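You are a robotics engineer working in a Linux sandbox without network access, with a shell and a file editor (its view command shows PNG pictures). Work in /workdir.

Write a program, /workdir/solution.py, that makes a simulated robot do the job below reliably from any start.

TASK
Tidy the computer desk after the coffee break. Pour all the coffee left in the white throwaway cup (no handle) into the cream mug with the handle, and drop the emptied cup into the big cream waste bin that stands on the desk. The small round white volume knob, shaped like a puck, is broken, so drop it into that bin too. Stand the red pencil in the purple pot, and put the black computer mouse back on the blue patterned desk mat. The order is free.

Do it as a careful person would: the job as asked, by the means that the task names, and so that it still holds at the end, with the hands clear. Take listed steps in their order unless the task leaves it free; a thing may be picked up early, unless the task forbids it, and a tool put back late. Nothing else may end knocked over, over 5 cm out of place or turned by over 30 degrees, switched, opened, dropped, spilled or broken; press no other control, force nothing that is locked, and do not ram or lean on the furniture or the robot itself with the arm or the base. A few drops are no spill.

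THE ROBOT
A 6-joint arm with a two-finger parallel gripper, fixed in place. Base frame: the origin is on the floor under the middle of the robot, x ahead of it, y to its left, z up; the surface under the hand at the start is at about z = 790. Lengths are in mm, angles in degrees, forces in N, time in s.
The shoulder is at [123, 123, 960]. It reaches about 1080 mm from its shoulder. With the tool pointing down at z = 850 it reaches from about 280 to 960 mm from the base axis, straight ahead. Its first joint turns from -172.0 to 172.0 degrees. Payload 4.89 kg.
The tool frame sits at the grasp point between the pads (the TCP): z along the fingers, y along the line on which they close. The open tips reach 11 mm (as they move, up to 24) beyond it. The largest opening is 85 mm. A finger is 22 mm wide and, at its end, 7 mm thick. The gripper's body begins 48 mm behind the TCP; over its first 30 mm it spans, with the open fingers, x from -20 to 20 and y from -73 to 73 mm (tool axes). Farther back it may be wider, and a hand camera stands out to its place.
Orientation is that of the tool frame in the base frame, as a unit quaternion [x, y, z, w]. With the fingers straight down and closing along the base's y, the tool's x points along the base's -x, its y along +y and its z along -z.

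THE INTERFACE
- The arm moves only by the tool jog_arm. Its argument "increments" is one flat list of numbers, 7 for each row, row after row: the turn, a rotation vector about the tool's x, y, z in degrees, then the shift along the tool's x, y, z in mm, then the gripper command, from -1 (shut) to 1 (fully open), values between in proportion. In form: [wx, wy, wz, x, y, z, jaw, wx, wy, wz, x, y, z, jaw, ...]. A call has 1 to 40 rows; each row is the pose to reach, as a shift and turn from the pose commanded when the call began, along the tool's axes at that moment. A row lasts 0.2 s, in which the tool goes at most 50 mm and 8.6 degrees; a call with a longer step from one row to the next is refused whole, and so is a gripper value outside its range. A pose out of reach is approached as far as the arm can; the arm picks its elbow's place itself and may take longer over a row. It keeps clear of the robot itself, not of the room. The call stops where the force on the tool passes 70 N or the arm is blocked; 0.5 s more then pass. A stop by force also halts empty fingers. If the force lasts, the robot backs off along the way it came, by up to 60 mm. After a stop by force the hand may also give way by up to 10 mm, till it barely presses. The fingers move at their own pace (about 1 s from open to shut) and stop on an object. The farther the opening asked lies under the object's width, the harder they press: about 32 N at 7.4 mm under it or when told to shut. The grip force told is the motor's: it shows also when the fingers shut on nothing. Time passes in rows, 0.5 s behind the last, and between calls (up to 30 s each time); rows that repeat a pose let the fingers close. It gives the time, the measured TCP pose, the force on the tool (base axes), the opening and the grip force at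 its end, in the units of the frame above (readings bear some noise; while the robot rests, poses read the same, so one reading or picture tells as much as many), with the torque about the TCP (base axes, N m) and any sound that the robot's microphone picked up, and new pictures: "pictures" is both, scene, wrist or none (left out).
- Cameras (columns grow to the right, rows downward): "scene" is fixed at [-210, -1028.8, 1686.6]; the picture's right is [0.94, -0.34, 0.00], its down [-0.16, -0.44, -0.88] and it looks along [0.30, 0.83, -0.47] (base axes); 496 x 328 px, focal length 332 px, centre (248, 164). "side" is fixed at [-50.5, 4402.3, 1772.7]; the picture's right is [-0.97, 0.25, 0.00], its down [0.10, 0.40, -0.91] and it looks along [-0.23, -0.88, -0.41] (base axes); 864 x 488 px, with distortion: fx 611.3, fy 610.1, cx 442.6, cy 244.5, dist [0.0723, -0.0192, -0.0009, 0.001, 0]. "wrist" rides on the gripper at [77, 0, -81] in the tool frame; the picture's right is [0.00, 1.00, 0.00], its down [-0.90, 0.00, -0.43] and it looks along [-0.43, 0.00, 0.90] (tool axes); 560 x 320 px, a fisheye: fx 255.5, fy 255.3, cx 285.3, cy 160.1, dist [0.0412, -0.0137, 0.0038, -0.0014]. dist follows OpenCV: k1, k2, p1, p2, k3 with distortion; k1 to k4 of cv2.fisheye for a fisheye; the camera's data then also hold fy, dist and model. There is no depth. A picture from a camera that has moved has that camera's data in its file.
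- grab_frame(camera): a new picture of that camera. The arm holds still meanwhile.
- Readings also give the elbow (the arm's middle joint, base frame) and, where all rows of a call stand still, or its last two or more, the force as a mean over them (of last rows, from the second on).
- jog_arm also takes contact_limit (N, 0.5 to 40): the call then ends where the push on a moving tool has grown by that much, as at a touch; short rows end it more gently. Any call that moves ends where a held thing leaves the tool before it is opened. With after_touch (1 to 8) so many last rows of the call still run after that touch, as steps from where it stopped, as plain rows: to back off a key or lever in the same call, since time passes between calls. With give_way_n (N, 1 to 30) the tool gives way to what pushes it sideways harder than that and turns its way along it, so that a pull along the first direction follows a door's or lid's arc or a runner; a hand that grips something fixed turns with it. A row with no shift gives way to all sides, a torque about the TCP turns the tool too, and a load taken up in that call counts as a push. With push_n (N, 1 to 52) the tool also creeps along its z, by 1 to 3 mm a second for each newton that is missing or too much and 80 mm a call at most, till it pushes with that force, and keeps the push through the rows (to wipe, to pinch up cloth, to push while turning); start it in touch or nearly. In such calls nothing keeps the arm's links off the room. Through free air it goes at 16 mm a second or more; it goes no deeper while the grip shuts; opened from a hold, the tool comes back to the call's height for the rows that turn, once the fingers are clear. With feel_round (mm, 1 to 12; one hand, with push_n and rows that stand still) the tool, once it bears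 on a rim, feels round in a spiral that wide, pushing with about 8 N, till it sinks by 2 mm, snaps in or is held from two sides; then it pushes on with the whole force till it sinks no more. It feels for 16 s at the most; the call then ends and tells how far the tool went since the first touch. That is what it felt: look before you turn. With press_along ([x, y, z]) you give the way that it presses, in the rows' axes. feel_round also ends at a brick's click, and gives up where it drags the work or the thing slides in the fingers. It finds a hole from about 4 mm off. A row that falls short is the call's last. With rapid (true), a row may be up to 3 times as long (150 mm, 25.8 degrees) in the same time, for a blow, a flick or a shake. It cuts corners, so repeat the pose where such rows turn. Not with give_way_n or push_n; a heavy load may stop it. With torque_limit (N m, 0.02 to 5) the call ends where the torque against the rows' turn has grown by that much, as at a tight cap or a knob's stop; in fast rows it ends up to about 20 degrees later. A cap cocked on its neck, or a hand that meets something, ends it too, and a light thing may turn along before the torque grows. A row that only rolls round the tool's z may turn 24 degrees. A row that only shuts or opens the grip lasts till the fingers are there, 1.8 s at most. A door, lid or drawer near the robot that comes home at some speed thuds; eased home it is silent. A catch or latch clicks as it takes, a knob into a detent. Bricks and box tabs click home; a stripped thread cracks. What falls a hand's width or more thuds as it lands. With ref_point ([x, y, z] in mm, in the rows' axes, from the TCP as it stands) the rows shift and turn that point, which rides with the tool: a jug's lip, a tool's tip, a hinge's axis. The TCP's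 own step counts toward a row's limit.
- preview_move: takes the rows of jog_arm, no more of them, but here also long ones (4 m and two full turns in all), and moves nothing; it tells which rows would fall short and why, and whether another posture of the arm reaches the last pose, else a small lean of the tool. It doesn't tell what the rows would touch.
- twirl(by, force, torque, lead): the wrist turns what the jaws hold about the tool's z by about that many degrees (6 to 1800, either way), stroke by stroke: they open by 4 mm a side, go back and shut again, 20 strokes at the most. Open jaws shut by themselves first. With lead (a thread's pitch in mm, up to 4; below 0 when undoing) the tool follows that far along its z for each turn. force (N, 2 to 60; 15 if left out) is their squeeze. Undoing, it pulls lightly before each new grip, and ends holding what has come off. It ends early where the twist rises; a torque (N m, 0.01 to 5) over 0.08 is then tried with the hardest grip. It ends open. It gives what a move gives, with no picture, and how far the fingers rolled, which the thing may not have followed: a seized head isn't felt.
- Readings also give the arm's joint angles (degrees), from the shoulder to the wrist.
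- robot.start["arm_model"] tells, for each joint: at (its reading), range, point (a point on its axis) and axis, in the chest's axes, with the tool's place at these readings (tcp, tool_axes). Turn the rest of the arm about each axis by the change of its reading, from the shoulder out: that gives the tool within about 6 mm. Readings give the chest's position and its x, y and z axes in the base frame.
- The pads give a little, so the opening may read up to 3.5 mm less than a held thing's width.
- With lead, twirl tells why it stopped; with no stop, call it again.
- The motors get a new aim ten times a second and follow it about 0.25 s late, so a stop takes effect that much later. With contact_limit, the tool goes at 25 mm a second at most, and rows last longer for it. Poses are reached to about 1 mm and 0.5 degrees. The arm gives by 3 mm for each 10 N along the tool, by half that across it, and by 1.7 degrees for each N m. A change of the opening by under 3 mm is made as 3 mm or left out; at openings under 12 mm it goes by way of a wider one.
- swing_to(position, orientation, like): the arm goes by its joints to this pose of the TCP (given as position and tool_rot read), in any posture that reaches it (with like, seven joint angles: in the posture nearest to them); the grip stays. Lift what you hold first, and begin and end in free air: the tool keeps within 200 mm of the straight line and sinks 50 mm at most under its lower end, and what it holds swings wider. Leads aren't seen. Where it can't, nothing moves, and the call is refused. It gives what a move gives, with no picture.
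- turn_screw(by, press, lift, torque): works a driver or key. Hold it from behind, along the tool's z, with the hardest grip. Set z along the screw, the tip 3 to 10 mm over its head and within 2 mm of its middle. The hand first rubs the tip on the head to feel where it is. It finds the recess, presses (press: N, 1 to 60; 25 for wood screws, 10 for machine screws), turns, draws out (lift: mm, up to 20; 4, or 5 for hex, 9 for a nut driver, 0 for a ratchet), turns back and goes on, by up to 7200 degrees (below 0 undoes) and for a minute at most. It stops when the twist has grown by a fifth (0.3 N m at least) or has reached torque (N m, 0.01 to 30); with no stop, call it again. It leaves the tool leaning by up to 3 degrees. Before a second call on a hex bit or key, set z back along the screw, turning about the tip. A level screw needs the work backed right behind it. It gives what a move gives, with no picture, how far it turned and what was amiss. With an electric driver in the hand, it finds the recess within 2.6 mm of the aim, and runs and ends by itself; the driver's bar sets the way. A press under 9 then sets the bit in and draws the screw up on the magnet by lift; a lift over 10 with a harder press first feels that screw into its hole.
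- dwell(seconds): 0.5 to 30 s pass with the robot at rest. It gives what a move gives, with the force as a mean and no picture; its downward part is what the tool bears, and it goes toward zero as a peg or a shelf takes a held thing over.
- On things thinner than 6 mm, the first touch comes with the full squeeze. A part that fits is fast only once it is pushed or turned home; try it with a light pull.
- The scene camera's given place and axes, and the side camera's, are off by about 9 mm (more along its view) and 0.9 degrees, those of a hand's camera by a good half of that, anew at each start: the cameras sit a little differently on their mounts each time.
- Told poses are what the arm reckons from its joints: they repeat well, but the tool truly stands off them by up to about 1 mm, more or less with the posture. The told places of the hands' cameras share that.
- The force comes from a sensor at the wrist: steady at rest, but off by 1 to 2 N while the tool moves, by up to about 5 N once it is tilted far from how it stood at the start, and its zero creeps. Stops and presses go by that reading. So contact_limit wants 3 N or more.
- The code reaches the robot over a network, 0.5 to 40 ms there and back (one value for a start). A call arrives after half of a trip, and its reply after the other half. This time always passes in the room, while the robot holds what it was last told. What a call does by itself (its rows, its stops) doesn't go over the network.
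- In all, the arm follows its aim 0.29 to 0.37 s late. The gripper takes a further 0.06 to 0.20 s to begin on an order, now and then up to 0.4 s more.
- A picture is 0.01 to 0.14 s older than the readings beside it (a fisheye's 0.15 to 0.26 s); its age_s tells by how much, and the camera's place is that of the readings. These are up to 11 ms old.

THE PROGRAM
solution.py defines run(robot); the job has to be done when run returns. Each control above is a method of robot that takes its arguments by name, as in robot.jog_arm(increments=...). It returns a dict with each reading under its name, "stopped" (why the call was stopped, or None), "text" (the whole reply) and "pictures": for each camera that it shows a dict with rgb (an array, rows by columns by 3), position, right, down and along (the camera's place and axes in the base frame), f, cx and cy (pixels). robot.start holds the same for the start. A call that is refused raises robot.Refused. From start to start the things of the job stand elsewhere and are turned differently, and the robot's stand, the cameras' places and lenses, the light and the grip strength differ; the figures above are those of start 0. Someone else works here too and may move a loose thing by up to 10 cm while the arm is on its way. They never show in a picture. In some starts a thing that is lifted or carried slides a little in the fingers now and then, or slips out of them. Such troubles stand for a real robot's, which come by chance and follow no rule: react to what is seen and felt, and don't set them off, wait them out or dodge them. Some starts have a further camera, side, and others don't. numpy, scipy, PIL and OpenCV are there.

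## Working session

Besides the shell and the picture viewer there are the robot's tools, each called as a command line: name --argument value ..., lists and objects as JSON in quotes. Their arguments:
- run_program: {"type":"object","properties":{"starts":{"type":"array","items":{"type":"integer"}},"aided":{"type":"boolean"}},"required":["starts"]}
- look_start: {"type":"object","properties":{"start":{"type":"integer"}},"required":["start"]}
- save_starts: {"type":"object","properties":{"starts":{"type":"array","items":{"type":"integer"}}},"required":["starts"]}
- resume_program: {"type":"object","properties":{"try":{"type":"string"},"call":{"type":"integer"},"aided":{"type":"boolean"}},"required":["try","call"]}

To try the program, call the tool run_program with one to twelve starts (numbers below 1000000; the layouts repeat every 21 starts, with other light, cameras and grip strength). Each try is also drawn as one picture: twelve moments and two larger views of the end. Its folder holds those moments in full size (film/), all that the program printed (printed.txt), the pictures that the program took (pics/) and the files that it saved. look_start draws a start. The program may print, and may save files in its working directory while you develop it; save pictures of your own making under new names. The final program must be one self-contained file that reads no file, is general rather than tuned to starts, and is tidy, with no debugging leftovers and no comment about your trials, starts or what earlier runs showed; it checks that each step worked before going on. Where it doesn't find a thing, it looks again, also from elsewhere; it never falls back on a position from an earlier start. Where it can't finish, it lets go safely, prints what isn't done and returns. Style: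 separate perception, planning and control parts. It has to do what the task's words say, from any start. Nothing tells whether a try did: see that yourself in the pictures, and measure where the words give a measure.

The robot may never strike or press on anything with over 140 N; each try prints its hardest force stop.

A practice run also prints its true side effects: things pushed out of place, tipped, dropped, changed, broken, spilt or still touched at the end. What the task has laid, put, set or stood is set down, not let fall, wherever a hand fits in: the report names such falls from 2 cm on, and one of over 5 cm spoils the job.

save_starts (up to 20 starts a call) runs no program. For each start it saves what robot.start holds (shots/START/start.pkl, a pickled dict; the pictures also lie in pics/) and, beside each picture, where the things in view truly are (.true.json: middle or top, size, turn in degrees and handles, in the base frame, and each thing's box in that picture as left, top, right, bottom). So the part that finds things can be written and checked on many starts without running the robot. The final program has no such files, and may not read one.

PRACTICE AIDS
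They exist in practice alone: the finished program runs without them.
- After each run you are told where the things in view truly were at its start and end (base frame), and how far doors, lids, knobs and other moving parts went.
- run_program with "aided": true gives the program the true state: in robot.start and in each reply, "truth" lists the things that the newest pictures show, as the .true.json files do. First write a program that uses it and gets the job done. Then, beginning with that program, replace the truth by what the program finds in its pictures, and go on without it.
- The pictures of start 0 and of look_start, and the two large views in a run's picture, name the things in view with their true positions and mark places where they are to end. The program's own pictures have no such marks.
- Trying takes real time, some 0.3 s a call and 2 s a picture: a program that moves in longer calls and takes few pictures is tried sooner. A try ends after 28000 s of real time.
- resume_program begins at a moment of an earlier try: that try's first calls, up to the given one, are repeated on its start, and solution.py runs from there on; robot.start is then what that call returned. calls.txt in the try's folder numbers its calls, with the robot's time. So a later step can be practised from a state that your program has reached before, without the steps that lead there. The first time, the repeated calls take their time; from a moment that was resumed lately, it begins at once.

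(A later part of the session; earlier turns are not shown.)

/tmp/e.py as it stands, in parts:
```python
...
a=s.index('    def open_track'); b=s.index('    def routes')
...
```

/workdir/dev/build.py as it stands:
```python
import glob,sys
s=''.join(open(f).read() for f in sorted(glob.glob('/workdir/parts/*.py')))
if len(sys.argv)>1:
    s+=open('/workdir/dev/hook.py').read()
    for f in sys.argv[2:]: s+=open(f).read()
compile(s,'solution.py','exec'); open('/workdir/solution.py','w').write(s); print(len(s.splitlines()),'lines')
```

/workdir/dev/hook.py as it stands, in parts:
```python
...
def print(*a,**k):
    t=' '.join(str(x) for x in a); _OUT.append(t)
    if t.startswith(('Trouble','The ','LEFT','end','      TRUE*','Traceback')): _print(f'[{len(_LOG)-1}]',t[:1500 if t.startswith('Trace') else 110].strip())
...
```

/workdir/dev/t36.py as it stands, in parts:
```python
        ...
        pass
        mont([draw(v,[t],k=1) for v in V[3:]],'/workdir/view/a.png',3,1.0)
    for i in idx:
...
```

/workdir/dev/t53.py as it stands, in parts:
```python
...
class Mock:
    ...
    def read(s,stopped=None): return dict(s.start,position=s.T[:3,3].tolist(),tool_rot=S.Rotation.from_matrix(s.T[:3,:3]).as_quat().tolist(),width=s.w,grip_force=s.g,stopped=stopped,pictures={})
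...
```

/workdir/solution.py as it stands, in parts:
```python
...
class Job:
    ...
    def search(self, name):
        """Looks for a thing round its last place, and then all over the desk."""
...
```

```bash
cd /workdir && cat parts/10_geometry.py
```

```text
# --------------------------------------------------------------------------------------------------
# Geometry
# --------------------------------------------------------------------------------------------------

X, Y, UP = np.eye(3)


def unit(v):
    return v / (np.linalg.norm(v, axis=-1, keepdims=True) + 1e-12)


def heading(angle):
    return np.array([np.cos(np.radians(angle)), np.sin(np.radians(angle)), 0.0])


def bearing(v):
    return np.degrees(np.arctan2(v[1], v[0]))


def wrap(angle, period=360.0):
    return (angle + period / 2) % period - period / 2


def turn(axis, angle):
    return Rotation.from_rotvec(np.radians(angle) * np.asarray(axis, float)).as_matrix()


def pose(place=(0, 0, 0), axes=np.eye(3)):
    result = np.eye(4)
    result[:3, :3], result[:3, 3] = axes, place
    return result


def shifted(start, by):
    return pose(start[:3, 3] + by, start[:3, :3])


def apply(frame, points):
    return np.asarray(points, float) @ frame[:3, :3].T + frame[:3, 3]


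def gap(a, b):
    """The distance and the angle between two poses."""
    cosine = (np.trace(a[:3, :3].T @ b[:3, :3]) - 1) / 2
    return np.linalg.norm(a[:3, 3] - b[:3, 3]), np.degrees(np.arccos(np.clip(cosine, -1, 1)))


def ring(radius, height, count):
    angles = np.linspace(0, 2 * np.pi, count, endpoint=False)
    return np.c_[radius * np.cos(angles), radius * np.sin(angles), np.full(count, float(height))]


# Each shape has its origin in the middle of its underside. `outline` gives, for N eyes, closed
# lines that run anticlockwise round what the eye sees; `balls` and `distance` are for clearances.

@dataclass(frozen=True)
class Cone:
    """A round body about its z axis. With a `band`, only the wall between two levels is outlined,
    and only where the eye is far enough off the axis to see more than a sliver of it."""
    foot: float
    top: float
    height: float
    band: tuple = ()

    def radius(self, level):
        return self.foot + (self.top - self.foot) * level / self.height

    @property
    def girth(self):
        return self.radius(0.6 * self.height)

    def outline(self, eyes, steps):
        flat, eye_level = np.hypot(eyes[:, :1], eyes[:, 1:2]) + 1e-9, eyes[:, 2:]
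        half = np.arccos(np.clip(self.radius(eye_level) / flat, -1, 1))
        if self.band:
            half[half < np.radians(50)] = 0
        share = np.arange(steps) / steps
        near, far = half * (2 * share - 1), half + 2 * (np.pi - half) * share
        low, high = self.band or (0, self.height)
        angles = np.hstack([np.where((eye_level < low) & (not self.band), -far, near), half + 0 * share,
                            np.where((eye_level > high) & (not self.band), far, -near), -half + 0 * share])
        angles = angles + np.arctan2(eyes[:, 1:2], eyes[:, :1])
        levels = low + (high - low) * np.where(half > 0, np.r_[0 * share, share, 1 + 0 * share, 1 - share], 1)
        radii = self.radius(levels)
        return np.stack([radii * np.cos(angles), radii * np.sin(angles), levels], -1)

    @cached_property
    def balls(self):
        if self.top < 10:
            return np.array([[0, 0, z, self.top] for z in np.linspace(0, self.height, 16)])
        rings = [ring(self.radius(z) - 4, z, 12) for z in np.linspace(4, self.height - 4, 5)]
        return np.c_[np.vstack(rings), np.full(60, 4.0)]

    def distance(self, points):
        """From points to the wall; the top counts as open."""
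        offset = np.stack([np.hypot(points[..., 0], points[..., 1]) - self.foot, points[..., 2]], -1)
        wall = np.array([self.top - self.foot, self.height])
        along = np.clip(offset @ wall / (wall @ wall), 0, 1)
        return np.linalg.norm(offset - along[..., None] * wall, axis=-1)


@dataclass(frozen=True)
class Egg:
    """An ellipsoid that is long along x."""
    length: float
    width: float
    height: float

    @property
    def girth(self):
        return self.width / 2

    def outline(self, eyes, steps):
        half = np.array([self.length, self.width, self.height]) / 2
        eyes = eyes / half - UP
        inverse = 1 / (eyes ** 2).sum(1, keepdims=True)
        first = unit(np.cross(eyes, X))
        second = np.cross(unit(eyes), first)
        circle = ring(1, 0, 4 * steps)
        rim = circle[:, :1] * first[:, None] + circle[:, 1:2] * second[:, None]
        return ((eyes * inverse)[:, None] + np.sqrt(np.maximum(1 - inverse, 0))[:, None] * rim + UP) * half

    @cached_property
    def balls(self):
        radius = self.height / 2
        spots = ring(1, radius, 12) * [self.length / 2 - radius, self.width / 2 - radius, 1]
        return np.c_[spots, np.full(12, radius)]

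    def distance(self, points):
        return np.min([np.linalg.norm(points - ball[:3], axis=-1) - ball[3] for ball in self.balls], 0)


@dataclass(frozen=True)
class Block:
    """A box; its outline is that of its top."""
    length: float
    width: float
    height: float

    def outline(self, eyes, steps):
        corners = np.array([[1, -1, 2], [1, 1, 2], [-1, 1, 2], [-1, -1, 2], [1, -1, 2]]) / 2
        line = np.vstack([np.linspace(a, b, steps, endpoint=False) for a, b in zip(corners, corners[1:])])
        return np.tile(line * [self.length, self.width, self.height], (len(eyes), 1, 1))

    def distance(self, points):
        half = np.array([self.length, self.width, self.height]) / 2
        outside = np.abs(points - half * UP) - half
        return np.linalg.norm(np.maximum(outside, 0), axis=-1) + np.minimum(outside.max(-1), 0)


@dataclass(frozen=True, eq=False)
class Thing:
    name: str
    shape: object
    pose: np.ndarray

    @property
    def foot(self):
        return self.pose[:3, 3]

    @property
    def axis(self):
        return self.pose[:3, 2]

    @property
    def middle(self):
        return self.foot + self.axis * self.shape.height / 2

    @property
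    def top(self):
        return self.foot + self.axis * self.shape.height

    @property
    def upright(self):
        return self.axis[2] > 0.9

    @property
    def course(self):
        """The bearing of its long way; None for a round thing that stands."""
        if self.name == "mouse":
            return bearing(self.pose[:3, 0])
        return None if self.upright else bearing(self.axis)

    def moved(self, by):
        return replace(self, pose=by @ self.pose)

    def local(self, points):
        return (points - self.foot) @ self.pose[:3, :3]

    def distance(self, points):
        return self.shape.distance(self.local(points))


SHAPES = {
    "bin": Cone(77, 100, 235),
    "mug": Cone(37.5, 41, 95),
    "cup": Cone(29, 35.3, 80),
    "pot": Cone(28, 34, 120),
    "knob": Cone(21, 21.5, 27),
    "pencil": Cone(3.7, 3.7, 174),
    "mouse": Egg(116, 66, 38),
}
HANDLE = Block(40, 16, 88)
MAT = Block(300, 840, 3)
DESK_HEIGHT = 790.0


def standing(name, place, angle=0.0):
    return Thing(name, SHAPES[name], pose(place, turn(UP, angle)))


def lying(name, place, angle):
    """A round thing on its side, with its middle over `place` and its top towards `angle`."""
    shape = SHAPES[name]
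    taper = np.degrees(np.arctan2(shape.top - shape.foot, shape.height))
    foot = place + shape.foot * UP - shape.height / 2 * heading(angle)
    return Thing(name, shape, pose(foot, turn(UP, angle) @ turn(Y, 90 - taper)))


def displacement(before, after):
    """The shift and the turn about the vertical that took a resting thing to where it is now."""
    angle = 0.0 if None in (before.course, after.course) else wrap(after.course - before.course, 180)
    return pose(after.middle, turn(UP, angle)) @ pose(-before.middle)


def as_held(thing, grasp):
    """A resting thing in the tool frame: centred by the fingers, and with its y axis along theirs."""
    facing = bearing(np.cross(UP, grasp[:3, 1]))
    if thing.name == "pencil":
        thing = lying("pencil", thing.middle - thing.shape.foot * UP, facing)
    elif thing.upright:
        thing = standing(thing.name, thing.foot, facing)
    held = thing.moved(np.linalg.inv(grasp))
    return held.moved(pose(-held.middle[1] * Y))


@dataclass
class Desk:
    """What is known of the desk. The mat's x axis points away from the robot."""
    mat: Thing
    things: dict = field(default_factory=dict)
    clutter: list = field(default_factory=list)

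    def at(self, ahead, left, up=0.0):
        """Points given from the middle of the mat."""
        return apply(self.mat.pose, np.stack(np.broadcast_arrays(ahead, left, up), -1))

    def grid(self, ahead, left, step):
        """Points on the desk top, over two ranges from the middle of the mat."""
        return self.at(*np.meshgrid(np.arange(*ahead, step), np.arange(*left, step), indexing="ij"))

    def dropped(self, points):
        """Points moved up or down onto the desk, the mat or the clutter."""
        level = np.full(points.shape[:-1], DESK_HEIGHT)
        for block in [self.mat, *self.clutter]:
            over = (np.abs(block.local(points)[..., :2]) < [block.shape.length / 2, block.shape.width / 2]).all(-1)
            level = np.maximum(level, over * block.top[2])
        return np.concatenate([points[..., :2], level[..., None]], -1)

    def on_mat(self, points):
        """How far points lie inside the edge of the mat."""
        return ([MAT.length / 2, MAT.width / 2] - np.abs(self.mat.local(points)[..., :2])).min(-1)

    def mat_margin(self, thing):
        return (self.on_mat(apply(thing.pose, thing.shape.balls[:, :3])) - thing.shape.balls[:, 3]).min()

    def besides(self, *names):
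        """The things other than those named, with the mug's handle as one of its own."""
        others = [thing for name, thing in self.things.items() if name not in names]
        return others + [Thing("mug", HANDLE, thing.pose @ pose(58 * X)) for thing in others if thing.name == "mug"]


# The hand. Its camera sits on the tool's +x side.

FULL_OPENING = 85.0
FINGER_WIDTH = 22.0
CAMERA_LEAN = 25.4
CAMERA = pose([77, 0, -81], turn(Y, -CAMERA_LEAN) @ turn(UP, 90))


def hand_axes(facing, lean=0.0, bank=0.0):
    """Tool axes: fingers down with the camera towards `facing`, then swung that way by `lean`
    and sideways by `bank`."""
    return turn(UP, facing) @ turn(X, bank) @ turn(Y, -lean) @ np.diag([1.0, -1.0, -1.0])


def fingertip(opening):
    """How far the tips reach beyond the TCP."""
    return 11 + 13 * (1 - (min(opening, FULL_OPENING) / FULL_OPENING) ** 2.6)


def finger_boxes(opening):
    """The corners of boxes round the fingers and their links."""
    tip, half = fingertip(opening), opening / 2
    boxes = [((-12, 12), (half - 1, half + 9), (tip - 45, tip + 1)),
             ((-14, 14), (half - 1, half + 30), (tip - 90, tip - 37)),
             ((-14, 14), (half, 70), (tip - 90, tip - 66))]
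    return [np.array(list(product(*box))) * [1, side, 1] for box in boxes for side in (-1, 1)]


def finger_balls(opening):
    tip, half = fingertip(opening), opening / 2
    return np.array([[x, side * (half + 4), tip - back, 5.0]
                     for side in (-1, 1) for x in (-6, 6) for back in (5, 15, 25, 35)])


def hand_balls(opening):
    tip, half = fingertip(opening), opening / 2
    balls = [[0, 0, z, 41.0] for z in (-112, -140, -170, -205, -242, -265)]
    balls += [[83, 0, -93, 22.0], [56, 0, -104, 17.0]]
    for side in (-1, 1):
        balls += [[x, side * (half + 14), tip - 48, 13.0] for x in (-7, 7)]
        balls += [[0, side * 51, -68, 22.0], [0, side * 48, -90, 22.0], [0, side * 18, -69, 21.0]]
    return np.array(balls)


class Kinematics:
    """The six-joint arm in its elbow-up posture, sized from the robot's own description."""

    def __init__(self, start):
        model = start["arm_model"]
        used = [k for k, (low, high) in enumerate(model["range"]) if high > low]
        self.limits = np.array(model["range"])[used]
        base, shoulder, elbow, wrist, wrist_2, wrist_3 = np.array(model["point"])[used]
        across = np.array(model["axis"][used[1]])
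        self.base = base + start["chest position"]
        self.shoulder_offset = (shoulder - base) @ across
        self.wrist_offset = (wrist_2 - base) @ across
        self.upper_arm = np.linalg.norm(np.cross(elbow - shoulder, across))
        self.forearm = np.linalg.norm(np.cross(wrist - elbow, across))
        self.wrist_link = np.linalg.norm(np.cross(wrist_3 - wrist_2, model["axis"][used[5]]))
        self.tool_length = (model["tcp"] - wrist_2) @ model["axis"][used[5]]

    @staticmethod
    def _plane(swivel):
        zero = np.zeros_like(swivel)
        return (np.stack([np.cos(swivel), np.sin(swivel), zero], -1),
                np.stack([-np.sin(swivel), np.cos(swivel), zero], -1))

    def joints(self, poses):
        """Joint angles for N poses; NaN where a pose is out of reach."""
        x, z = poses[:, :3, 0], poses[:, :3, 2]
        centre = poses[:, :3, 3] - self.tool_length * z - self.base
        with np.errstate(invalid="ignore"):
            swivel = np.arctan2(centre[:, 1], centre[:, 0])
            swivel -= np.arcsin(self.wrist_offset / np.hypot(centre[:, 0], centre[:, 1]))
            out, across = self._plane(swivel)
            link = unit(np.cross(z, across))
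            wrist = centre - self.wrist_link * link
            reach, rise = (wrist * out).sum(1), wrist[:, 2]
            a, b = self.upper_arm, self.forearm
            elbow = np.arccos((reach ** 2 + rise ** 2 - a * a - b * b) / (2 * a * b))
            side = np.arccos((z * across).sum(1))
        shoulder = np.arctan2(reach, rise) - np.arctan2(b * np.sin(elbow), a + b * np.cos(elbow))
        bend = shoulder + elbow - np.arctan2(-link[:, 2], (link * out).sum(1))
        roll = np.arctan2((np.cross(x, link) * z).sum(1), -(link * x).sum(1))
        angles = np.degrees(np.stack([swivel, shoulder, elbow, bend, side, roll], 1))
        middle = self.limits.mean(1)
        return middle + wrap(angles - middle)

    def comfortable(self, angles, margin):
        """Whether joint angles keep clear of their limits, of a stretched elbow, of a locked wrist
        and of folding the hand against the forearm."""
        low, high = self.limits[:, 0] + 6, self.limits[:, 1] - 6
        low[2], low[4], high[3] = 15, 15, 235
        bend, side, roll = angles[:, 3:].T
        fold_limit = np.where(bend > 205 - margin, 122, np.where(np.abs(roll + 48) < 32 - margin, 151, 143))
        return ((angles > low + margin) & (angles < high - margin)).all(1) & (side < fold_limit - margin)

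    def _chain(self, angles):
        swivel, shoulder, elbow, bend = np.radians(angles[:, :4]).T
        out, across = self._plane(swivel)

        def pointing(from_vertical):
            return np.sin(from_vertical)[:, None] * out + np.cos(from_vertical)[:, None] * UP

        elbow_place = self.base + self.upper_arm * pointing(shoulder)
        wrist_place = elbow_place + self.forearm * pointing(shoulder + elbow)
        return across, elbow_place, wrist_place, pointing(shoulder + elbow - bend + np.pi / 2)

    def poses(self, angles):
        across, _, wrist, link = self._chain(angles)
        side, roll = np.radians(angles[:, 4:5]), np.radians(angles[:, 5:6])
        z = np.sin(side) * np.cross(across, link) + np.cos(side) * across
        x = -link * np.cos(roll) + np.cross(link, z) * np.sin(roll)
        place = wrist + self.wrist_offset * across + self.wrist_link * link + self.tool_length * z
        result = np.tile(np.eye(4), (len(angles), 1, 1))
        result[:, :3] = np.stack([x, np.cross(z, x), z, place], -1)
        return result

    def link_balls(self, angles):
        """Balls round the long links and round the wrist: two pairs of centres and radii."""
        across, elbow, wrist, link = self._chain(angles)
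        aside = self.shoulder_offset * across
        links = [(self.base + aside + share * (elbow - self.base), 58) for share in np.linspace(0, 1, 7)]
        links += [(elbow, 62)] + [(elbow + share * (wrist - elbow), 45) for share in np.linspace(0.15, 1, 11)]
        wrists = [(wrist + step * across, 63) for step in (-15, 20, 55, 85)]
        wrists += [(wrist + self.wrist_offset * across + step * link, 56) for step in (-15, 20, 55, 95)]
        return [(np.stack([centre for centre, _ in group], 1), np.array([radius for _, radius in group], float))
                for group in (links, wrists)]
```

```bash
cd /workdir && python3 dev/build.py && awk 'length>120' solution.py | wc -l && python3 - <<'E'
import ast,re,collections
s=open('solution.py').read(); t=ast.parse(s)
words=collections.Counter(re.findall(r'[A-Za-z_]\w*',s))
defs=[n.name for n in ast.walk(t) if isinstance(n,(ast.FunctionDef,ast.ClassDef))]+[x.id for n in t.body if isinstance(n,ast.Assign) for y in n.targets for x in ast.walk(y) if isinstance(x,ast.Name)]+[a.asname or a.name for n in t.body if isinstance(n,(ast.Import,ast.ImportFrom)) for a in n.names]
print('unused:',[d for d in defs if words[d]<2])
print([l for l in s.splitlines() if re.search(r'open\(|truth|pickle|debug|TODO|trial|start \d',l)])
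E
grep -c "" solution.py; sed -n 28,42p solution.py; cp solution.py /workdir/dev/final_v1.py; (cd dev; python3 t5.py 2 6 14 | cut -c1-250)
```

```text
1726 lines
0
unused: []
[]
1726

class Dropped(Trouble):
    """The thing in the hand is gone; `thing` is where it would be had it stayed."""

    def __init__(self, thing):
        super().__init__(f"the {thing.name} slipped out of the fingers")
        self.thing = thing


# --------------------------------------------------------------------------------------------------
# Geometry
# --------------------------------------------------------------------------------------------------

X, Y, UP = np.eye(3)

2 [ -94. -561.] knob f285 l0 b0 c38 | drop f225 l15 b0 c49 | cup f290 l62 b0 c31 | pour 270 | drop f210 l15 b0 c42 | pencil f270 l50 b0 c41 | ins f260 l-40 b0 c21 | mouse f158 l30 b0 c3 | set f0 l30 b0 c31 | [ -10. -360.   22.] 6s
6 [ -67. -667.] knob f255 l0 b0 c38 | drop f210 l15 b0 c49 | cup f315 l52 b0 c55 | pour 265 | drop f210 l15 b0 c42 | pencil f270 l50 b0 c41 | ins f240 l-40 b0 c21 | mouse f170 l-25 b0 c31 | set f180 l-25 b0 c31 | [ -10. -360.   22.] 6s
14 [ -85. -639.] knob f285 l0 b0 c38 | drop f225 l15 b0 c49 | cup f285 l62 b0 c25 | pour 265 | drop f210 l15 b0 c42 | pencil f270 l50 b0 c41 | ins f270 l-40 b0 c21 | mouse f187 l15 b-5 c10 | set f180 l15 b-5 c31 | [ -10. -360.   22.] 7s
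```

run_program --starts '[100,101,102,103,104,105,106,107,108,109,110]'

```text
start 100: the program ran to its end; ended at 258 s after 109 calls; force stops 0; side effects: none; picture: runs/026_start100/film.png
truly, at the start (base frame, mm): mixing cup middle [480.0, 210.0, 833.0], turned -180.0 degrees; mug middle [540.0, 32.0, 840.0], turned -90.0 degrees; volume knob middle [560.0, 530.0, 807.0], turned -180.0 degrees; pencil middle [450.0, 430.0, 797.0], turned -90.0 degrees; printed pot top [570.0, 350.0, 797.0], turned -180.0 degrees; fan test stand middle [-960.0, 3494.0, 893.0], turned 0.0 degrees; computer mouse middle [650.0, -310.0, 808.0], turned -100.0 degrees; desk mat middle [545.0, 180.0, 791.0], turned -180.0 degrees
truly, at the end (base frame, mm): mixing cup middle [561.0, -542.0, 825.0], turned 129.0 degrees; mug middle [540.0, 32.0, 840.0], turned -90.0 degrees; volume knob middle [499.0, -526.0, 815.0], turned -134.0 degrees; pencil middle [563.0, 333.0, 882.0], turned 69.0 degrees; printed pot top [570.0, 350.0, 797.0], turned 180.0 degrees; fan test stand middle [-960.0, 3494.0, 893.0], turned 0.0 degrees; computer mouse middle [545.0, -180.0, 811.0], turned -90.0 degrees; desk mat middle [545.0, 180.0, 791.0], turned -180.0 degrees; wrist rest middle [445.0, 0.0, 799.0], turned -180.0 degrees; desk speaker middle [830.0, -180.0, 850.0], turned -90.0 degrees; desk speaker middle [740.0, -420.0, 850.0], turned -90.0 degrees; keyboard middle [675.0, 80.0, 808.0], turned -90.0 degrees; cream waste bin middle [548.0, -519.0, 908.0], turned 86.0 degrees; standing desk top top [550.0, 0.0, 790.0], turned -90.0 degrees; monitor middle [874.0, 30.0, 1062.0], turned -90.0 degrees
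truly, parts that move: drive dock copy button slides from 0 (shut) to 4 (open) mm: -0 at the start, -0 to -0 on the way, -0 at the end; computer power switch turns from 0 (shut) to 44 (open) degrees: -0 at the start, -0 to -0 on the way, -0 at the end; middle computer fan turns from 0 (shut) to 360 (open) degrees: 0 at the start, 0 to 0 on the way, 0 at the end; top computer fan turns from 0 (shut) to 360 (open) degrees: 0 at the start, 0 to 0 on the way, 0 at the end; bottom computer fan turns from 0 (shut) to 360 (open) degrees: 0 at the start, 0 to 0 on the way, 0 at the end
The desk is tidy.

start 101: the program ran to its end; ended at 315 s after 143 calls; force stops 0; side effects: none; picture: runs/026_start101/film.png
truly, at the start (base frame, mm): mixing cup middle [530.0, 210.0, 833.0], turned 180.0 degrees; mug middle [590.0, 32.0, 840.0], turned -90.0 degrees; volume knob middle [610.0, 530.0, 807.0], turned 180.0 degrees; pencil middle [500.0, 430.0, 797.0], turned -90.0 degrees; printed pot top [620.0, 350.0, 797.0], turned 180.0 degrees; fan test stand middle [-882.0, 3474.0, 893.0], turned 19.0 degrees; computer mouse middle [700.0, -310.0, 808.0], turned -100.0 degrees; desk mat middle [595.0, 180.0, 791.0], turned 180.0 degrees
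truly, at the end (base frame, mm): mixing cup middle [595.0, -529.0, 825.0], turned -170.0 degrees; mug middle [590.0, 32.0, 840.0], turned -90.0 degrees; volume knob middle [557.0, -467.0, 815.0], turned -171.0 degrees; printed pot top [620.0, 350.0, 797.0], turned 180.0 degrees; fan test stand middle [-882.0, 3474.0, 893.0], turned 19.0 degrees; computer mouse middle [596.0, -180.0, 811.0], turned -89.0 degrees; desk mat middle [595.0, 180.0, 791.0], turned 180.0 degrees; wrist rest middle [495.0, 0.0, 799.0], turned 180.0 degrees; desk speaker middle [880.0, -180.0, 850.0], turned -90.0 degrees; desk speaker middle [790.0, -420.0, 850.0], turned -90.0 degrees; cream waste bin middle [577.0, -510.0, 908.0], turned 178.0 degrees; keyboard middle [725.0, 80.0, 808.0], turned -90.0 degrees; standing desk top top [600.0, 0.0, 790.0], turned -90.0 degrees; monitor middle [924.0, 30.0, 1062.0], turned -90.0 degrees
truly, parts that move: drive dock copy button slides from 0 (shut) to 4 (open) mm: -0 at the start, -0 to -0 on the way, -0 at the end; middle computer fan turns from 0 (shut) to 360 (open) degrees: 0 at the start, 0 to 0 on the way, 0 at the end; top computer fan turns from 0 (shut) to 360 (open) degrees: 0 at the start, 0 to 0 on the way, 0 at the end; bottom computer fan turns from 0 (shut) to 360 (open) degrees: 0 at the start, 0 to 0 on the way, 0 at the end; small printer file dial turns from 0 (shut) to 120 (open) degrees: 0 at the start, 0 to 0 on the way, 0 at the end; computer power switch turns from 0 (shut) to 44 (open) degrees: -0 at the start, -0 to -0 on the way, -0 at the end; small printer door turns from 0 (shut) to 110 (open) degrees: 0 at the start, 0 to 0 on the way, 0 at the end
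Trouble: the pencil slipped out of the fingers.
Trouble: the pencil slipped out of the fingers.
The desk is tidy.

start 102: the program ran to its end; ended at 268 s after 109 calls; force stops 0; side effects: none; picture: runs/026_start102/film.png
truly, at the start (base frame, mm): mixing cup middle [530.0, 260.0, 833.0], turned -180.0 degrees; mug middle [590.0, 82.0, 840.0], turned -90.0 degrees; volume knob middle [610.0, 580.0, 807.0], turned -180.0 degrees; pencil middle [500.0, 480.0, 797.0], turned -90.0 degrees; printed pot top [620.0, 400.0, 797.0], turned -180.0 degrees; fan test stand middle [-910.0, 3544.0, 893.0], turned 0.0 degrees; computer mouse middle [568.0, -295.0, 808.0], turned -165.0 degrees; desk mat middle [595.0, 230.0, 791.0], turned -180.0 degrees
truly, at the end (base frame, mm): mixing cup middle [646.0, -521.0, 825.0], turned -67.0 degrees; mug middle [590.0, 82.0, 840.0], turned -90.0 degrees; volume knob middle [611.0, -474.0, 808.0], turned -52.0 degrees; pencil middle [618.0, 412.0, 877.0], turned -96.0 degrees; printed pot top [620.0, 400.0, 797.0], turned 180.0 degrees; fan test stand middle [-910.0, 3544.0, 893.0], turned 0.0 degrees; computer mouse middle [594.0, -140.0, 811.0], turned 92.0 degrees; desk mat middle [595.0, 230.0, 791.0], turned -180.0 degrees; wrist rest middle [495.0, 50.0, 799.0], turned -180.0 degrees; desk speaker middle [880.0, -130.0, 850.0], turned -90.0 degrees; desk speaker middle [790.0, -370.0, 850.0], turned -90.0 degrees; keyboard middle [725.0, 130.0, 808.0], turned -90.0 degrees; standing desk top top [600.0, 50.0, 790.0], turned -90.0 degrees; monitor middle [924.0, 80.0, 1062.0], turned -90.0 degrees; cream waste bin middle [624.0, -523.0, 908.0], turned 179.0 degrees
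truly, parts that move: drive dock copy button slides from 0 (shut) to 4 (open) mm: -0 at the start, -0 to -0 on the way, -0 at the end; middle computer fan turns from 0 (shut) to 360 (open) degrees: 0 at the start, 0 to 0 on the way, 0 at the end; top computer fan turns from 0 (shut) to 360 (open) degrees: 0 at the start, 0 to 0 on the way, 0 at the end; bottom computer fan turns from 0 (shut) to 360 (open) degrees: 0 at the start, 0 to 0 on the way, 0 at the end; computer power switch turns from 0 (shut) to 44 (open) degrees: -0 at the start, -0 to -0 on the way, -0 at the end
The desk is tidy.

start 103: the program ran to its end; ended at 266 s after 109 calls; force stops 0; side effects: none; picture: runs/026_start103/film.png
truly, at the start (base frame, mm): mixing cup middle [580.0, 260.0, 833.0], turned -180.0 degrees; mug middle [640.0, 82.0, 840.0], turned -90.0 degrees; cream waste bin top [594.0, -473.0, 793.0], turned -49.0 degrees; volume knob middle [660.0, 580.0, 807.0], turned -180.0 degrees; pencil middle [550.0, 480.0, 797.0], turned -90.0 degrees; printed pot top [670.0, 400.0, 797.0], turned -180.0 degrees; fan test stand middle [-860.0, 3544.0, 893.0], turned 0.0 degrees; computer mouse middle [568.0, -259.0, 808.0], turned -84.0 degrees; desk mat middle [645.0, 230.0, 791.0], turned -180.0 degrees
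truly, at the end (base frame, mm): mixing cup middle [611.0, -451.0, 834.0], turned 117.0 degrees; mug middle [640.0, 82.0, 840.0], turned -90.0 degrees; cream waste bin top [594.0, -473.0, 793.0], turned -49.0 degrees; volume knob middle [546.0, -470.0, 808.0], turned -27.0 degrees; pencil middle [676.0, 383.0, 882.0], turned 114.0 degrees; printed pot top [670.0, 400.0, 797.0], turned 180.0 degrees; fan test stand middle [-860.0, 3544.0, 893.0], turned 0.0 degrees; computer mouse middle [635.0, -131.0, 811.0], turned -90.0 degrees; desk mat middle [645.0, 230.0, 791.0], turned -180.0 degrees; wrist rest middle [545.0, 50.0, 799.0], turned -180.0 degrees; desk speaker middle [930.0, -130.0, 850.0], turned -90.0 degrees; desk speaker middle [840.0, -370.0, 850.0], turned -90.0 degrees; keyboard middle [775.0, 130.0, 808.0], turned -90.0 degrees; cream waste bin middle [594.0, -473.0, 908.0], turned -49.0 degrees; standing desk top top [650.0, 50.0, 790.0], turned -90.0 degrees; monitor middle [974.0, 80.0, 1062.0], turned -90.0 degrees
truly, parts that move: drive dock copy button slides from 0 (shut) to 4 (open) mm: -0 at the start, -0 to -0 on the way, -0 at the end; computer power switch turns from 0 (shut) to 44 (open) degrees: -0 at the start, -0 to -0 on the way, -0 at the end; middle computer fan turns from 0 (shut) to 360 (open) degrees: 0 at the start, 0 to 0 on the way, 0 at the end; top computer fan turns from 0 (shut) to 360 (open) degrees: 0 at the start, 0 to 0 on the way, 0 at the end
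The desk is tidy.

start 104: the program ran to its end; ended at 293 s after 123 calls; force stops 0; side effects: none; picture: runs/026_start104/film.png
truly, at the start (base frame, mm): mixing cup middle [480.0, 210.0, 833.0], turned -180.0 degrees; mug middle [540.0, 32.0, 840.0], turned -90.0 degrees; volume knob middle [560.0, 530.0, 807.0], turned -180.0 degrees; pencil middle [450.0, 430.0, 797.0], turned -90.0 degrees; printed pot top [570.0, 350.0, 797.0], turned -180.0 degrees; fan test stand middle [-960.0, 3494.0, 893.0], turned 0.0 degrees; computer mouse middle [442.0, -296.0, 808.0], turned 117.0 degrees; desk mat middle [545.0, 180.0, 791.0], turned -180.0 degrees
truly, at the end (base frame, mm): mixing cup middle [463.0, -531.0, 825.0], turned 128.0 degrees; mug middle [540.0, 32.0, 840.0], turned -90.0 degrees; volume knob middle [528.0, -515.0, 808.0], turned -80.0 degrees; pencil middle [565.0, 332.0, 881.0], turned 75.0 degrees; printed pot top [570.0, 350.0, 797.0], turned -180.0 degrees; fan test stand middle [-960.0, 3494.0, 893.0], turned 0.0 degrees; computer mouse middle [535.0, -180.0, 811.0], turned 90.0 degrees; desk mat middle [545.0, 180.0, 791.0], turned -180.0 degrees; wrist rest middle [445.0, 0.0, 799.0], turned -180.0 degrees; desk speaker middle [830.0, -180.0, 850.0], turned -90.0 degrees; desk speaker middle [740.0, -420.0, 850.0], turned -90.0 degrees; keyboard middle [675.0, 80.0, 808.0], turned -90.0 degrees; cream waste bin middle [484.0, -541.0, 908.0], turned -161.0 degrees; standing desk top top [550.0, 0.0, 790.0], turned -90.0 degrees; monitor middle [874.0, 30.0, 1062.0], turned -90.0 degrees
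truly, parts that move: drive dock copy button slides from 0 (shut) to 4 (open) mm: -0 at the start, -0 to -0 on the way, -0 at the end; middle computer fan turns from 0 (shut) to 360 (open) degrees: 0 at the start, 0 to 0 on the way, 0 at the end; top computer fan turns from 0 (shut) to 360 (open) degrees: 0 at the start, 0 to 0 on the way, 0 at the end; bottom computer fan turns from 0 (shut) to 360 (open) degrees: 0 at the start, 0 to 0 on the way, 0 at the end; computer power switch turns from 0 (shut) to 44 (open) degrees: -0 at the start, -0 to -0 on the way, -0 at the end
Trouble: the mouse slipped out of the fingers.
The desk is tidy.

start 105: the program ran to its end; ended at 271 s after 109 calls; force stops 0; side effects: none; picture: runs/026_start105/film.png
truly, at the start (base frame, mm): mixing cup middle [498.0, 266.0, 833.0], turned -177.0 degrees; mug middle [569.0, 92.0, 840.0], turned -87.0 degrees; volume knob middle [559.0, 590.0, 807.0], turned -177.0 degrees; pencil middle [455.0, 484.0, 797.0], turned -87.0 degrees; printed pot top [580.0, 411.0, 797.0], turned -177.0 degrees; fan test stand middle [-909.0, 3494.0, 893.0], turned 0.0 degrees; computer mouse middle [592.0, -306.0, 808.0], turned 70.0 degrees; desk mat middle [565.0, 240.0, 791.0], turned -177.0 degrees
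truly, at the end (base frame, mm): mixing cup middle [498.0, -474.0, 834.0], turned 56.0 degrees; mug middle [569.0, 92.0, 840.0], turned -87.0 degrees; volume knob middle [579.0, -515.0, 808.0], turned -49.0 degrees; printed pot top [580.0, 411.0, 797.0], turned -177.0 degrees; fan test stand middle [-909.0, 3494.0, 893.0], turned 0.0 degrees; computer mouse middle [588.0, -120.0, 811.0], turned 94.0 degrees; desk mat middle [565.0, 240.0, 791.0], turned -177.0 degrees; wrist rest middle [476.0, 54.0, 799.0], turned -177.0 degrees; desk speaker middle [880.0, -180.0, 850.0], turned -90.0 degrees; keyboard middle [701.0, 148.0, 808.0], turned -87.0 degrees; standing desk top top [600.0, 0.0, 790.0], turned -90.0 degrees; monitor middle [924.0, 30.0, 1062.0], turned -90.0 degrees; cream waste bin middle [533.0, -493.0, 908.0], turned 9.0 degrees; desk speaker middle [790.0, -420.0, 850.0], turned -90.0 degrees
truly, parts that move: drive dock copy button slides from 0 (shut) to 4 (open) mm: -0 at the start, -0 to -0 on the way, -0 at the end; middle computer fan turns from 0 (shut) to 360 (open) degrees: 0 at the start, 0 to 0 on the way, 0 at the end; top computer fan turns from 0 (shut) to 360 (open) degrees: 0 at the start, 0 to 0 on the way, 0 at the end; bottom computer fan turns from 0 (shut) to 360 (open) degrees: 0 at the start, 0 to 0 on the way, 0 at the end; computer power switch turns from 0 (shut) to 44 (open) degrees: -0 at the start, -0 to -0 on the way, -0 at the end; small printer file dial turns from 0 (shut) to 120 (open) degrees: 0 at the start, 0 to 0 on the way, 0 at the end; small printer door turns from 0 (shut) to 110 (open) degrees: 0 at the start, 0 to 0 on the way, 0 at the end
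The desk is tidy.

start 106: the program ran to its end; ended at 262 s after 109 calls; force stops 0; side effects: none; picture: runs/026_start106/film.png
truly, at the start (base frame, mm): mixing cup middle [580.0, 210.0, 833.0], turned 180.0 degrees; mug middle [640.0, 32.0, 840.0], turned -90.0 degrees; cream waste bin top [673.0, -517.0, 793.0], turned 91.0 degrees; volume knob middle [660.0, 530.0, 807.0], turned 180.0 degrees; pencil middle [550.0, 430.0, 797.0], turned -90.0 degrees; printed pot top [670.0, 350.0, 797.0], turned 180.0 degrees; fan test stand middle [-819.0, 3468.0, 893.0], turned -4.0 degrees; computer mouse middle [750.0, -310.0, 808.0], turned -100.0 degrees; desk mat middle [645.0, 180.0, 791.0], turned 180.0 degrees
truly, at the end (base frame, mm): mixing cup middle [687.0, -482.0, 834.0], turned 113.0 degrees; mug middle [640.0, 32.0, 840.0], turned -90.0 degrees; cream waste bin top [673.0, -517.0, 793.0], turned 91.0 degrees; volume knob middle [673.0, -559.0, 815.0], turned 153.0 degrees; pencil middle [666.0, 367.0, 881.0], turned -79.0 degrees; printed pot top [670.0, 350.0, 797.0], turned 180.0 degrees; fan test stand middle [-819.0, 3468.0, 893.0], turned -4.0 degrees; computer mouse middle [635.0, -183.0, 811.0], turned -90.0 degrees; desk mat middle [645.0, 180.0, 791.0], turned 180.0 degrees; wrist rest middle [545.0, 0.0, 799.0], turned 180.0 degrees; desk speaker middle [930.0, -180.0, 850.0], turned -90.0 degrees; desk speaker middle [840.0, -420.0, 850.0], turned -90.0 degrees; keyboard middle [775.0, 80.0, 808.0], turned -90.0 degrees; cream waste bin middle [673.0, -517.0, 908.0], turned 91.0 degrees; standing desk top top [650.0, 0.0, 790.0], turned -90.0 degrees; monitor middle [974.0, 30.0, 1062.0], turned -90.0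 degrees
truly, parts that move: drive dock copy button slides from 0 (shut) to 4 (open) mm: -0 at the start, -0 to -0 on the way, -0 at the end; computer power switch turns from 0 (shut) to 44 (open) degrees: -0 at the start, -0 to -0 on the way, -0 at the end; middle computer fan turns from 0 (shut) to 360 (open) degrees: 0 at the start, 0 to 0 on the way, 0 at the end; top computer fan turns from 0 (shut) to 360 (open) degrees: 0 at the start, 0 to 0 on the way, 0 at the end; bottom computer fan turns from 0 (shut) to 360 (open) degrees: 0 at the start, 0 to 0 on the way, 0 at the end
The desk is tidy.

start 107: the program ran to its end; ended at 260 s after 108 calls; force stops 0; side effects: none; picture: runs/026_start107/film.png
truly, at the start (base frame, mm): mixing cup middle [480.0, 210.0, 833.0], turned -180.0 degrees; mug middle [540.0, 32.0, 840.0], turned -90.0 degrees; volume knob middle [560.0, 530.0, 807.0], turned -180.0 degrees; pencil middle [450.0, 430.0, 797.0], turned -90.0 degrees; printed pot top [570.0, 350.0, 797.0], turned -180.0 degrees; fan test stand middle [-960.0, 3494.0, 893.0], turned 0.0 degrees; computer mouse middle [650.0, -310.0, 808.0], turned -100.0 degrees; desk mat middle [545.0, 180.0, 791.0], turned -180.0 degrees; monitor middle [874.0, 30.0, 1062.0], turned -90.0 degrees
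truly, at the end (base frame, mm): mixing cup middle [437.0, -399.0, 825.0], turned 126.0 degrees; mug middle [540.0, 32.0, 840.0], turned -90.0 degrees; volume knob middle [472.0, -345.0, 808.0], turned -116.0 degrees; pencil middle [559.0, 335.0, 881.0], turned 56.0 degrees; printed pot top [570.0, 350.0, 797.0], turned -180.0 degrees; fan test stand middle [-960.0, 3494.0, 893.0], turned 0.0 degrees; computer mouse middle [526.0, -160.0, 811.0], turned -45.0 degrees; desk mat middle [545.0, 180.0, 791.0], turned -180.0 degrees; cream waste bin middle [450.0, -382.0, 908.0], turned 89.0 degrees; wrist rest middle [445.0, 0.0, 799.0], turned -180.0 degrees; desk speaker middle [830.0, -180.0, 850.0], turned -90.0 degrees; keyboard middle [675.0, 80.0, 808.0], turned -90.0 degrees; desk speaker middle [740.0, -420.0, 850.0], turned -90.0 degrees; standing desk top top [550.0, 0.0, 790.0], turned -90.0 degrees; monitor middle [874.0, 30.0, 1062.0], turned -90.0 degrees
truly, parts that move: drive dock copy button slides from 0 (shut) to 4 (open) mm: -0 at the start, -0 to -0 on the way, -0 at the end; computer power switch turns from 0 (shut) to 44 (open) degrees: -0 at the start, -0 to -0 on the way, -0 at the end
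The desk is tidy.

start 108: the program ran to its end; ended at 283 s after 115 calls; force stops 0; side effects: none; picture: runs/026_start108/film.png
truly, at the start (base frame, mm): mixing cup middle [520.0, 216.0, 833.0], turned -180.0 degrees; mug middle [581.0, 39.0, 840.0], turned -90.0 degrees; cream waste bin top [567.0, -555.0, 793.0], turned -28.0 degrees; volume knob middle [598.0, 537.0, 807.0], turned -180.0 degrees; pencil middle [488.0, 436.0, 797.0], turned -90.0 degrees; printed pot top [609.0, 357.0, 797.0], turned -180.0 degrees; fan test stand middle [-909.0, 3444.0, 893.0], turned 0.0 degrees; computer mouse middle [710.0, -320.0, 808.0], turned 77.0 degrees; desk mat middle [585.0, 187.0, 791.0], turned -180.0 degrees
truly, at the end (base frame, mm): mixing cup middle [553.0, -556.0, 834.0], turned 131.0 degrees; mug middle [581.0, 39.0, 840.0], turned -90.0 degrees; volume knob middle [613.0, -579.0, 808.0], turned 143.0 degrees; pencil middle [599.0, 341.0, 881.0], turned 56.0 degrees; printed pot top [609.0, 357.0, 797.0], turned -180.0 degrees; fan test stand middle [-909.0, 3444.0, 893.0], turned 0.0 degrees; computer mouse middle [578.0, -185.0, 811.0], turned 90.0 degrees; desk mat middle [585.0, 187.0, 791.0], turned -180.0 degrees; wrist rest middle [486.0, 6.0, 799.0], turned -180.0 degrees; desk speaker middle [880.0, -230.0, 850.0], turned -90.0 degrees; keyboard middle [716.0, 88.0, 808.0], turned -90.0 degrees; standing desk top top [600.0, -50.0, 790.0], turned -90.0 degrees; monitor middle [924.0, -20.0, 1062.0], turned -90.0 degrees; cream waste bin middle [566.0, -557.0, 908.0], turned -28.0 degrees; desk speaker middle [790.0, -470.0, 850.0], turned -90.0 degrees
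truly, parts that move: drive dock copy button slides from 0 (shut) to 4 (open) mm: -0 at the start, -0 to -0 on the way, -0 at the end; computer power switch turns from 0 (shut) to 44 (open) degrees: -0 at the start, -0 to -0 on the way, -0 at the end; middle computer fan turns from 0 (shut) to 360 (open) degrees: 0 at the start, 0 to 0 on the way, 0 at the end; top computer fan turns from 0 (shut) to 360 (open) degrees: 0 at the start, 0 to 0 on the way, 0 at the end
The desk is tidy.

start 109: the program ran to its end; ended at 266 s after 109 calls; force stops 0; side effects: none; picture: runs/026_start109/film.png
truly, at the start (base frame, mm): mixing cup middle [530.0, 210.0, 833.0], turned -180.0 degrees; mug middle [590.0, 32.0, 840.0], turned -90.0 degrees; volume knob middle [610.0, 530.0, 807.0], turned -180.0 degrees; pencil middle [500.0, 430.0, 797.0], turned -90.0 degrees; printed pot top [620.0, 350.0, 797.0], turned -180.0 degrees; fan test stand middle [-910.0, 3494.0, 893.0], turned 0.0 degrees; computer mouse middle [686.0, -309.0, 808.0], turned 85.0 degrees; desk mat middle [595.0, 180.0, 791.0], turned -180.0 degrees
truly, at the end (base frame, mm): mixing cup middle [485.0, -540.0, 834.0], turned 127.0 degrees; mug middle [590.0, 32.0, 840.0], turned -90.0 degrees; volume knob middle [565.0, -567.0, 815.0], turned 162.0 degrees; printed pot top [620.0, 350.0, 797.0], turned -180.0 degrees; fan test stand middle [-910.0, 3494.0, 893.0], turned 0.0 degrees; computer mouse middle [587.0, -179.0, 811.0], turned 90.0 degrees; desk mat middle [595.0, 180.0, 791.0], turned -180.0 degrees; wrist rest middle [495.0, 0.0, 799.0], turned -180.0 degrees; desk speaker middle [880.0, -180.0, 850.0], turned -90.0 degrees; desk speaker middle [790.0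, -420.0, 850.0], turned -90.0 degrees; keyboard middle [725.0, 80.0, 808.0], turned -90.0 degrees; cream waste bin middle [525.0, -533.0, 908.0], turned 99.0 degrees; standing desk top top [600.0, 0.0, 790.0], turned -90.0 degrees; monitor middle [924.0, 30.0, 1062.0], turned -90.0 degrees
truly, parts that move: drive dock copy button slides from 0 (shut) to 4 (open) mm: -0 at the start, -0 to -0 on the way, -0 at the end; computer power switch turns from 0 (shut) to 44 (open) degrees: -0 at the start, -0 to -0 on the way, -0 at the end; middle computer fan turns from 0 (shut) to 360 (open) degrees: 0 at the start, 0 to 0 on the way, 0 at the end; top computer fan turns from 0 (shut) to 360 (open) degrees: 0 at the start, 0 to 0 on the way, 0 at the end; bottom computer fan turns from 0 (shut) to 360 (open) degrees: 0 at the start, 0 to 0 on the way, 0 at the end; small printer door turns from 0 (shut) to 110 (open) degrees: 0 at the start, 0 to 0 on the way, 0 at the end
The desk is tidy.

start 110: the program ran to its end; ended at 326 s after 141 calls; force stops 0; side effects: none; picture: runs/026_start110/film.png
truly, at the start (base frame, mm): mixing cup middle [580.0, 210.0, 833.0], turned 180.0 degrees; mug middle [640.0, 32.0, 840.0], turned -90.0 degrees; volume knob middle [660.0, 530.0, 807.0], turned 180.0 degrees; pencil middle [550.0, 430.0, 797.0], turned -90.0 degrees; printed pot top [670.0, 350.0, 797.0], turned 180.0 degrees; fan test stand middle [-859.0, 3494.0, 893.0], turned 0.0 degrees; computer mouse middle [671.0, -325.0, 808.0], turned 110.0 degrees; desk mat middle [645.0, 180.0, 791.0], turned 180.0 degrees
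truly, at the end (base frame, mm): mixing cup middle [668.0, -524.0, 825.0], turned -13.0 degrees; mug middle [640.0, 32.0, 840.0], turned -90.0 degrees; volume knob middle [632.0, -583.0, 808.0], turned 174.0 degrees; pencil middle [670.0, 330.0, 881.0], turned 89.0 degrees; printed pot top [670.0, 350.0, 797.0], turned 180.0 degrees; fan test stand middle [-859.0, 3494.0, 893.0], turned 0.0 degrees; computer mouse middle [634.0, -180.0, 811.0], turned 90.0 degrees; desk mat middle [645.0, 180.0, 791.0], turned 180.0 degrees; wrist rest middle [545.0, 0.0, 799.0], turned 180.0 degrees; desk speaker middle [930.0, -180.0, 850.0], turned -90.0 degrees; desk speaker middle [840.0, -420.0, 850.0], turned -90.0 degrees; keyboard middle [775.0, 80.0, 808.0], turned -90.0 degrees; cream waste bin middle [639.0, -531.0, 908.0], turned -58.0 degrees; standing desk top top [650.0, 0.0, 790.0], turned -90.0 degrees; monitor middle [974.0, 30.0, 1062.0], turned -90.0 degrees
truly, parts that move: drive dock copy button slides from 0 (shut) to 4 (open) mm: -0 at the start, -0 to -0 on the way, -0 at the end; computer power switch turns from 0 (shut) to 44 (open) degrees: -0 at the start, -0 to -0 on the way, -0 at the end; middle computer fan turns from 0 (shut) to 360 (open) degrees: 0 at the start, 0 to 0 on the way, 0 at the end; top computer fan turns from 0 (shut) to 360 (open) degrees: 0 at the start, 0 to 0 on the way, 0 at the end; bottom computer fan turns from 0 (shut) to 360 (open) degrees: 0 at the start, 0 to 0 on the way, 0 at the end
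Trouble: the knob slipped out of the fingers.
Trouble: the cup slipped out of the fingers.
The desk is tidy.
```

View /workdir/runs/026_start110/film.png

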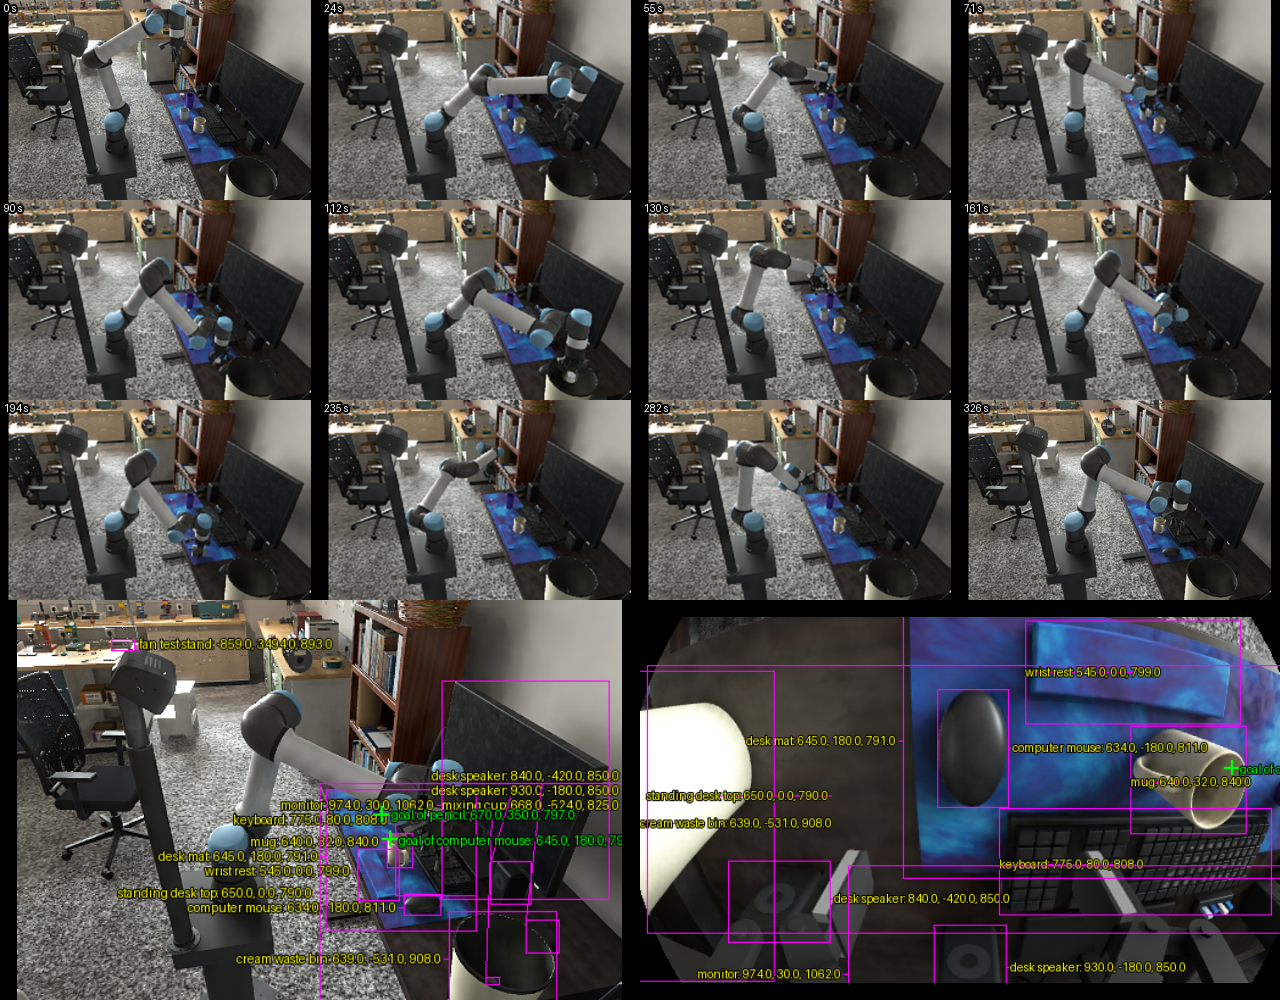

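```bash
cd /workdir/runs/026_start110 && ls . && ls pics | grep png | tr '\n' ' ' && sed -n 68,105p calls.txt | cut -c1-150
```

```text
calls.txt
film
film.png
pics
printed.txt
solution.py
000_scene.png 000_side.png 000_wrist.png 002_wrist.png 005_wrist.png 007_wrist.png 010_wrist.png 012_wrist.png 015_wrist.png 020_wrist.png 022_wrist.png 025_wrist.png 039_wrist.png 043_wrist.png 045_wrist.png 048_wrist.png 057_wrist.png 065_wrist.png 067_wrist.png 071_wrist.png 073_wrist.png 075_wrist.png 081_wrist.png 084_wrist.png 091_wrist.png 096_wrist.png 100_wrist.png 102_wrist.png 104_wrist.png 113_wrist.png 120_wrist.png 122_wrist.png 126_wrist.png 128_wrist.png 130_wrist.png 138_wrist.png 140_wrist.png 142_wrist.png 151_wrist.png 154_wrist.png 156_wrist.png 158_wrist.png 165_wrist.png 171_wrist.png 68 160.7 s jog_arm
69 165.4 s jog_arm
70 167.5 s jog_arm
71 167.5 s grab_frame
72 171.7 s jog_arm
73 173.2 s jog_arm
74 175.5 s jog_arm
75 175.5 s grab_frame
76 176.8 s jog_arm
77 184.5 s jog_arm
78 184.6 s grab_frame
79 187.2 s jog_arm
80 187.2 s grab_frame
81 190.7 s jog_arm
82 190.7 s grab_frame
83 193.0 s jog_arm
84 194.5 s jog_arm
85 195.6 s jog_arm
86 198.0 s jog_arm
87 200.5 s jog_arm
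88 206.8 s jog_arm
89 206.8 s grab_frame
90 210.6 s jog_arm
91 216.0 s jog_arm
92 217.2 s jog_arm
93 219.5 s jog_arm
94 222.9 s jog_arm
95 222.9 s grab_frame
96 225.9 s jog_arm
97 225.9 s grab_frame
98 227.6 s jog_arm
99 234.7 s jog_arm
100 234.8 s grab_frame
101 237.3 s jog_arm
102 237.3 s grab_frame
103 240.3 s jog_arm
104 240.3 s grab_frame
105 242.3 s jog_arm
```

```bash
cd /workdir && cat > dev/m2.py <<'E'
import sys,cv2,numpy as np,glob
# m2.py cols file...   -> view/a.png
cols=int(sys.argv[1]); ims=[]
for f in sys.argv[2:]:
    im=cv2.imread(f); im=cv2.resize(im,(420,240),interpolation=cv2.INTER_AREA); cv2.putText(im,f.split('start')[-1].replace('/pics/',' #').replace('_wrist.png',''),(4,16),0,.55,(0,255,255),1); ims.append(im)
while len(ims)%cols: ims.append(np.zeros_like(ims[0]))
cv2.imwrite('/workdir/view/a.png',np.vstack([np.hstack(ims[i:i+cols]) for i in range(0,len(ims),cols)]))
E
python3 dev/m2.py 3 runs/026_start110/pics/{075,081,084,091,096,100,102,104,122}_wrist.png
```

```text
(no output)
```

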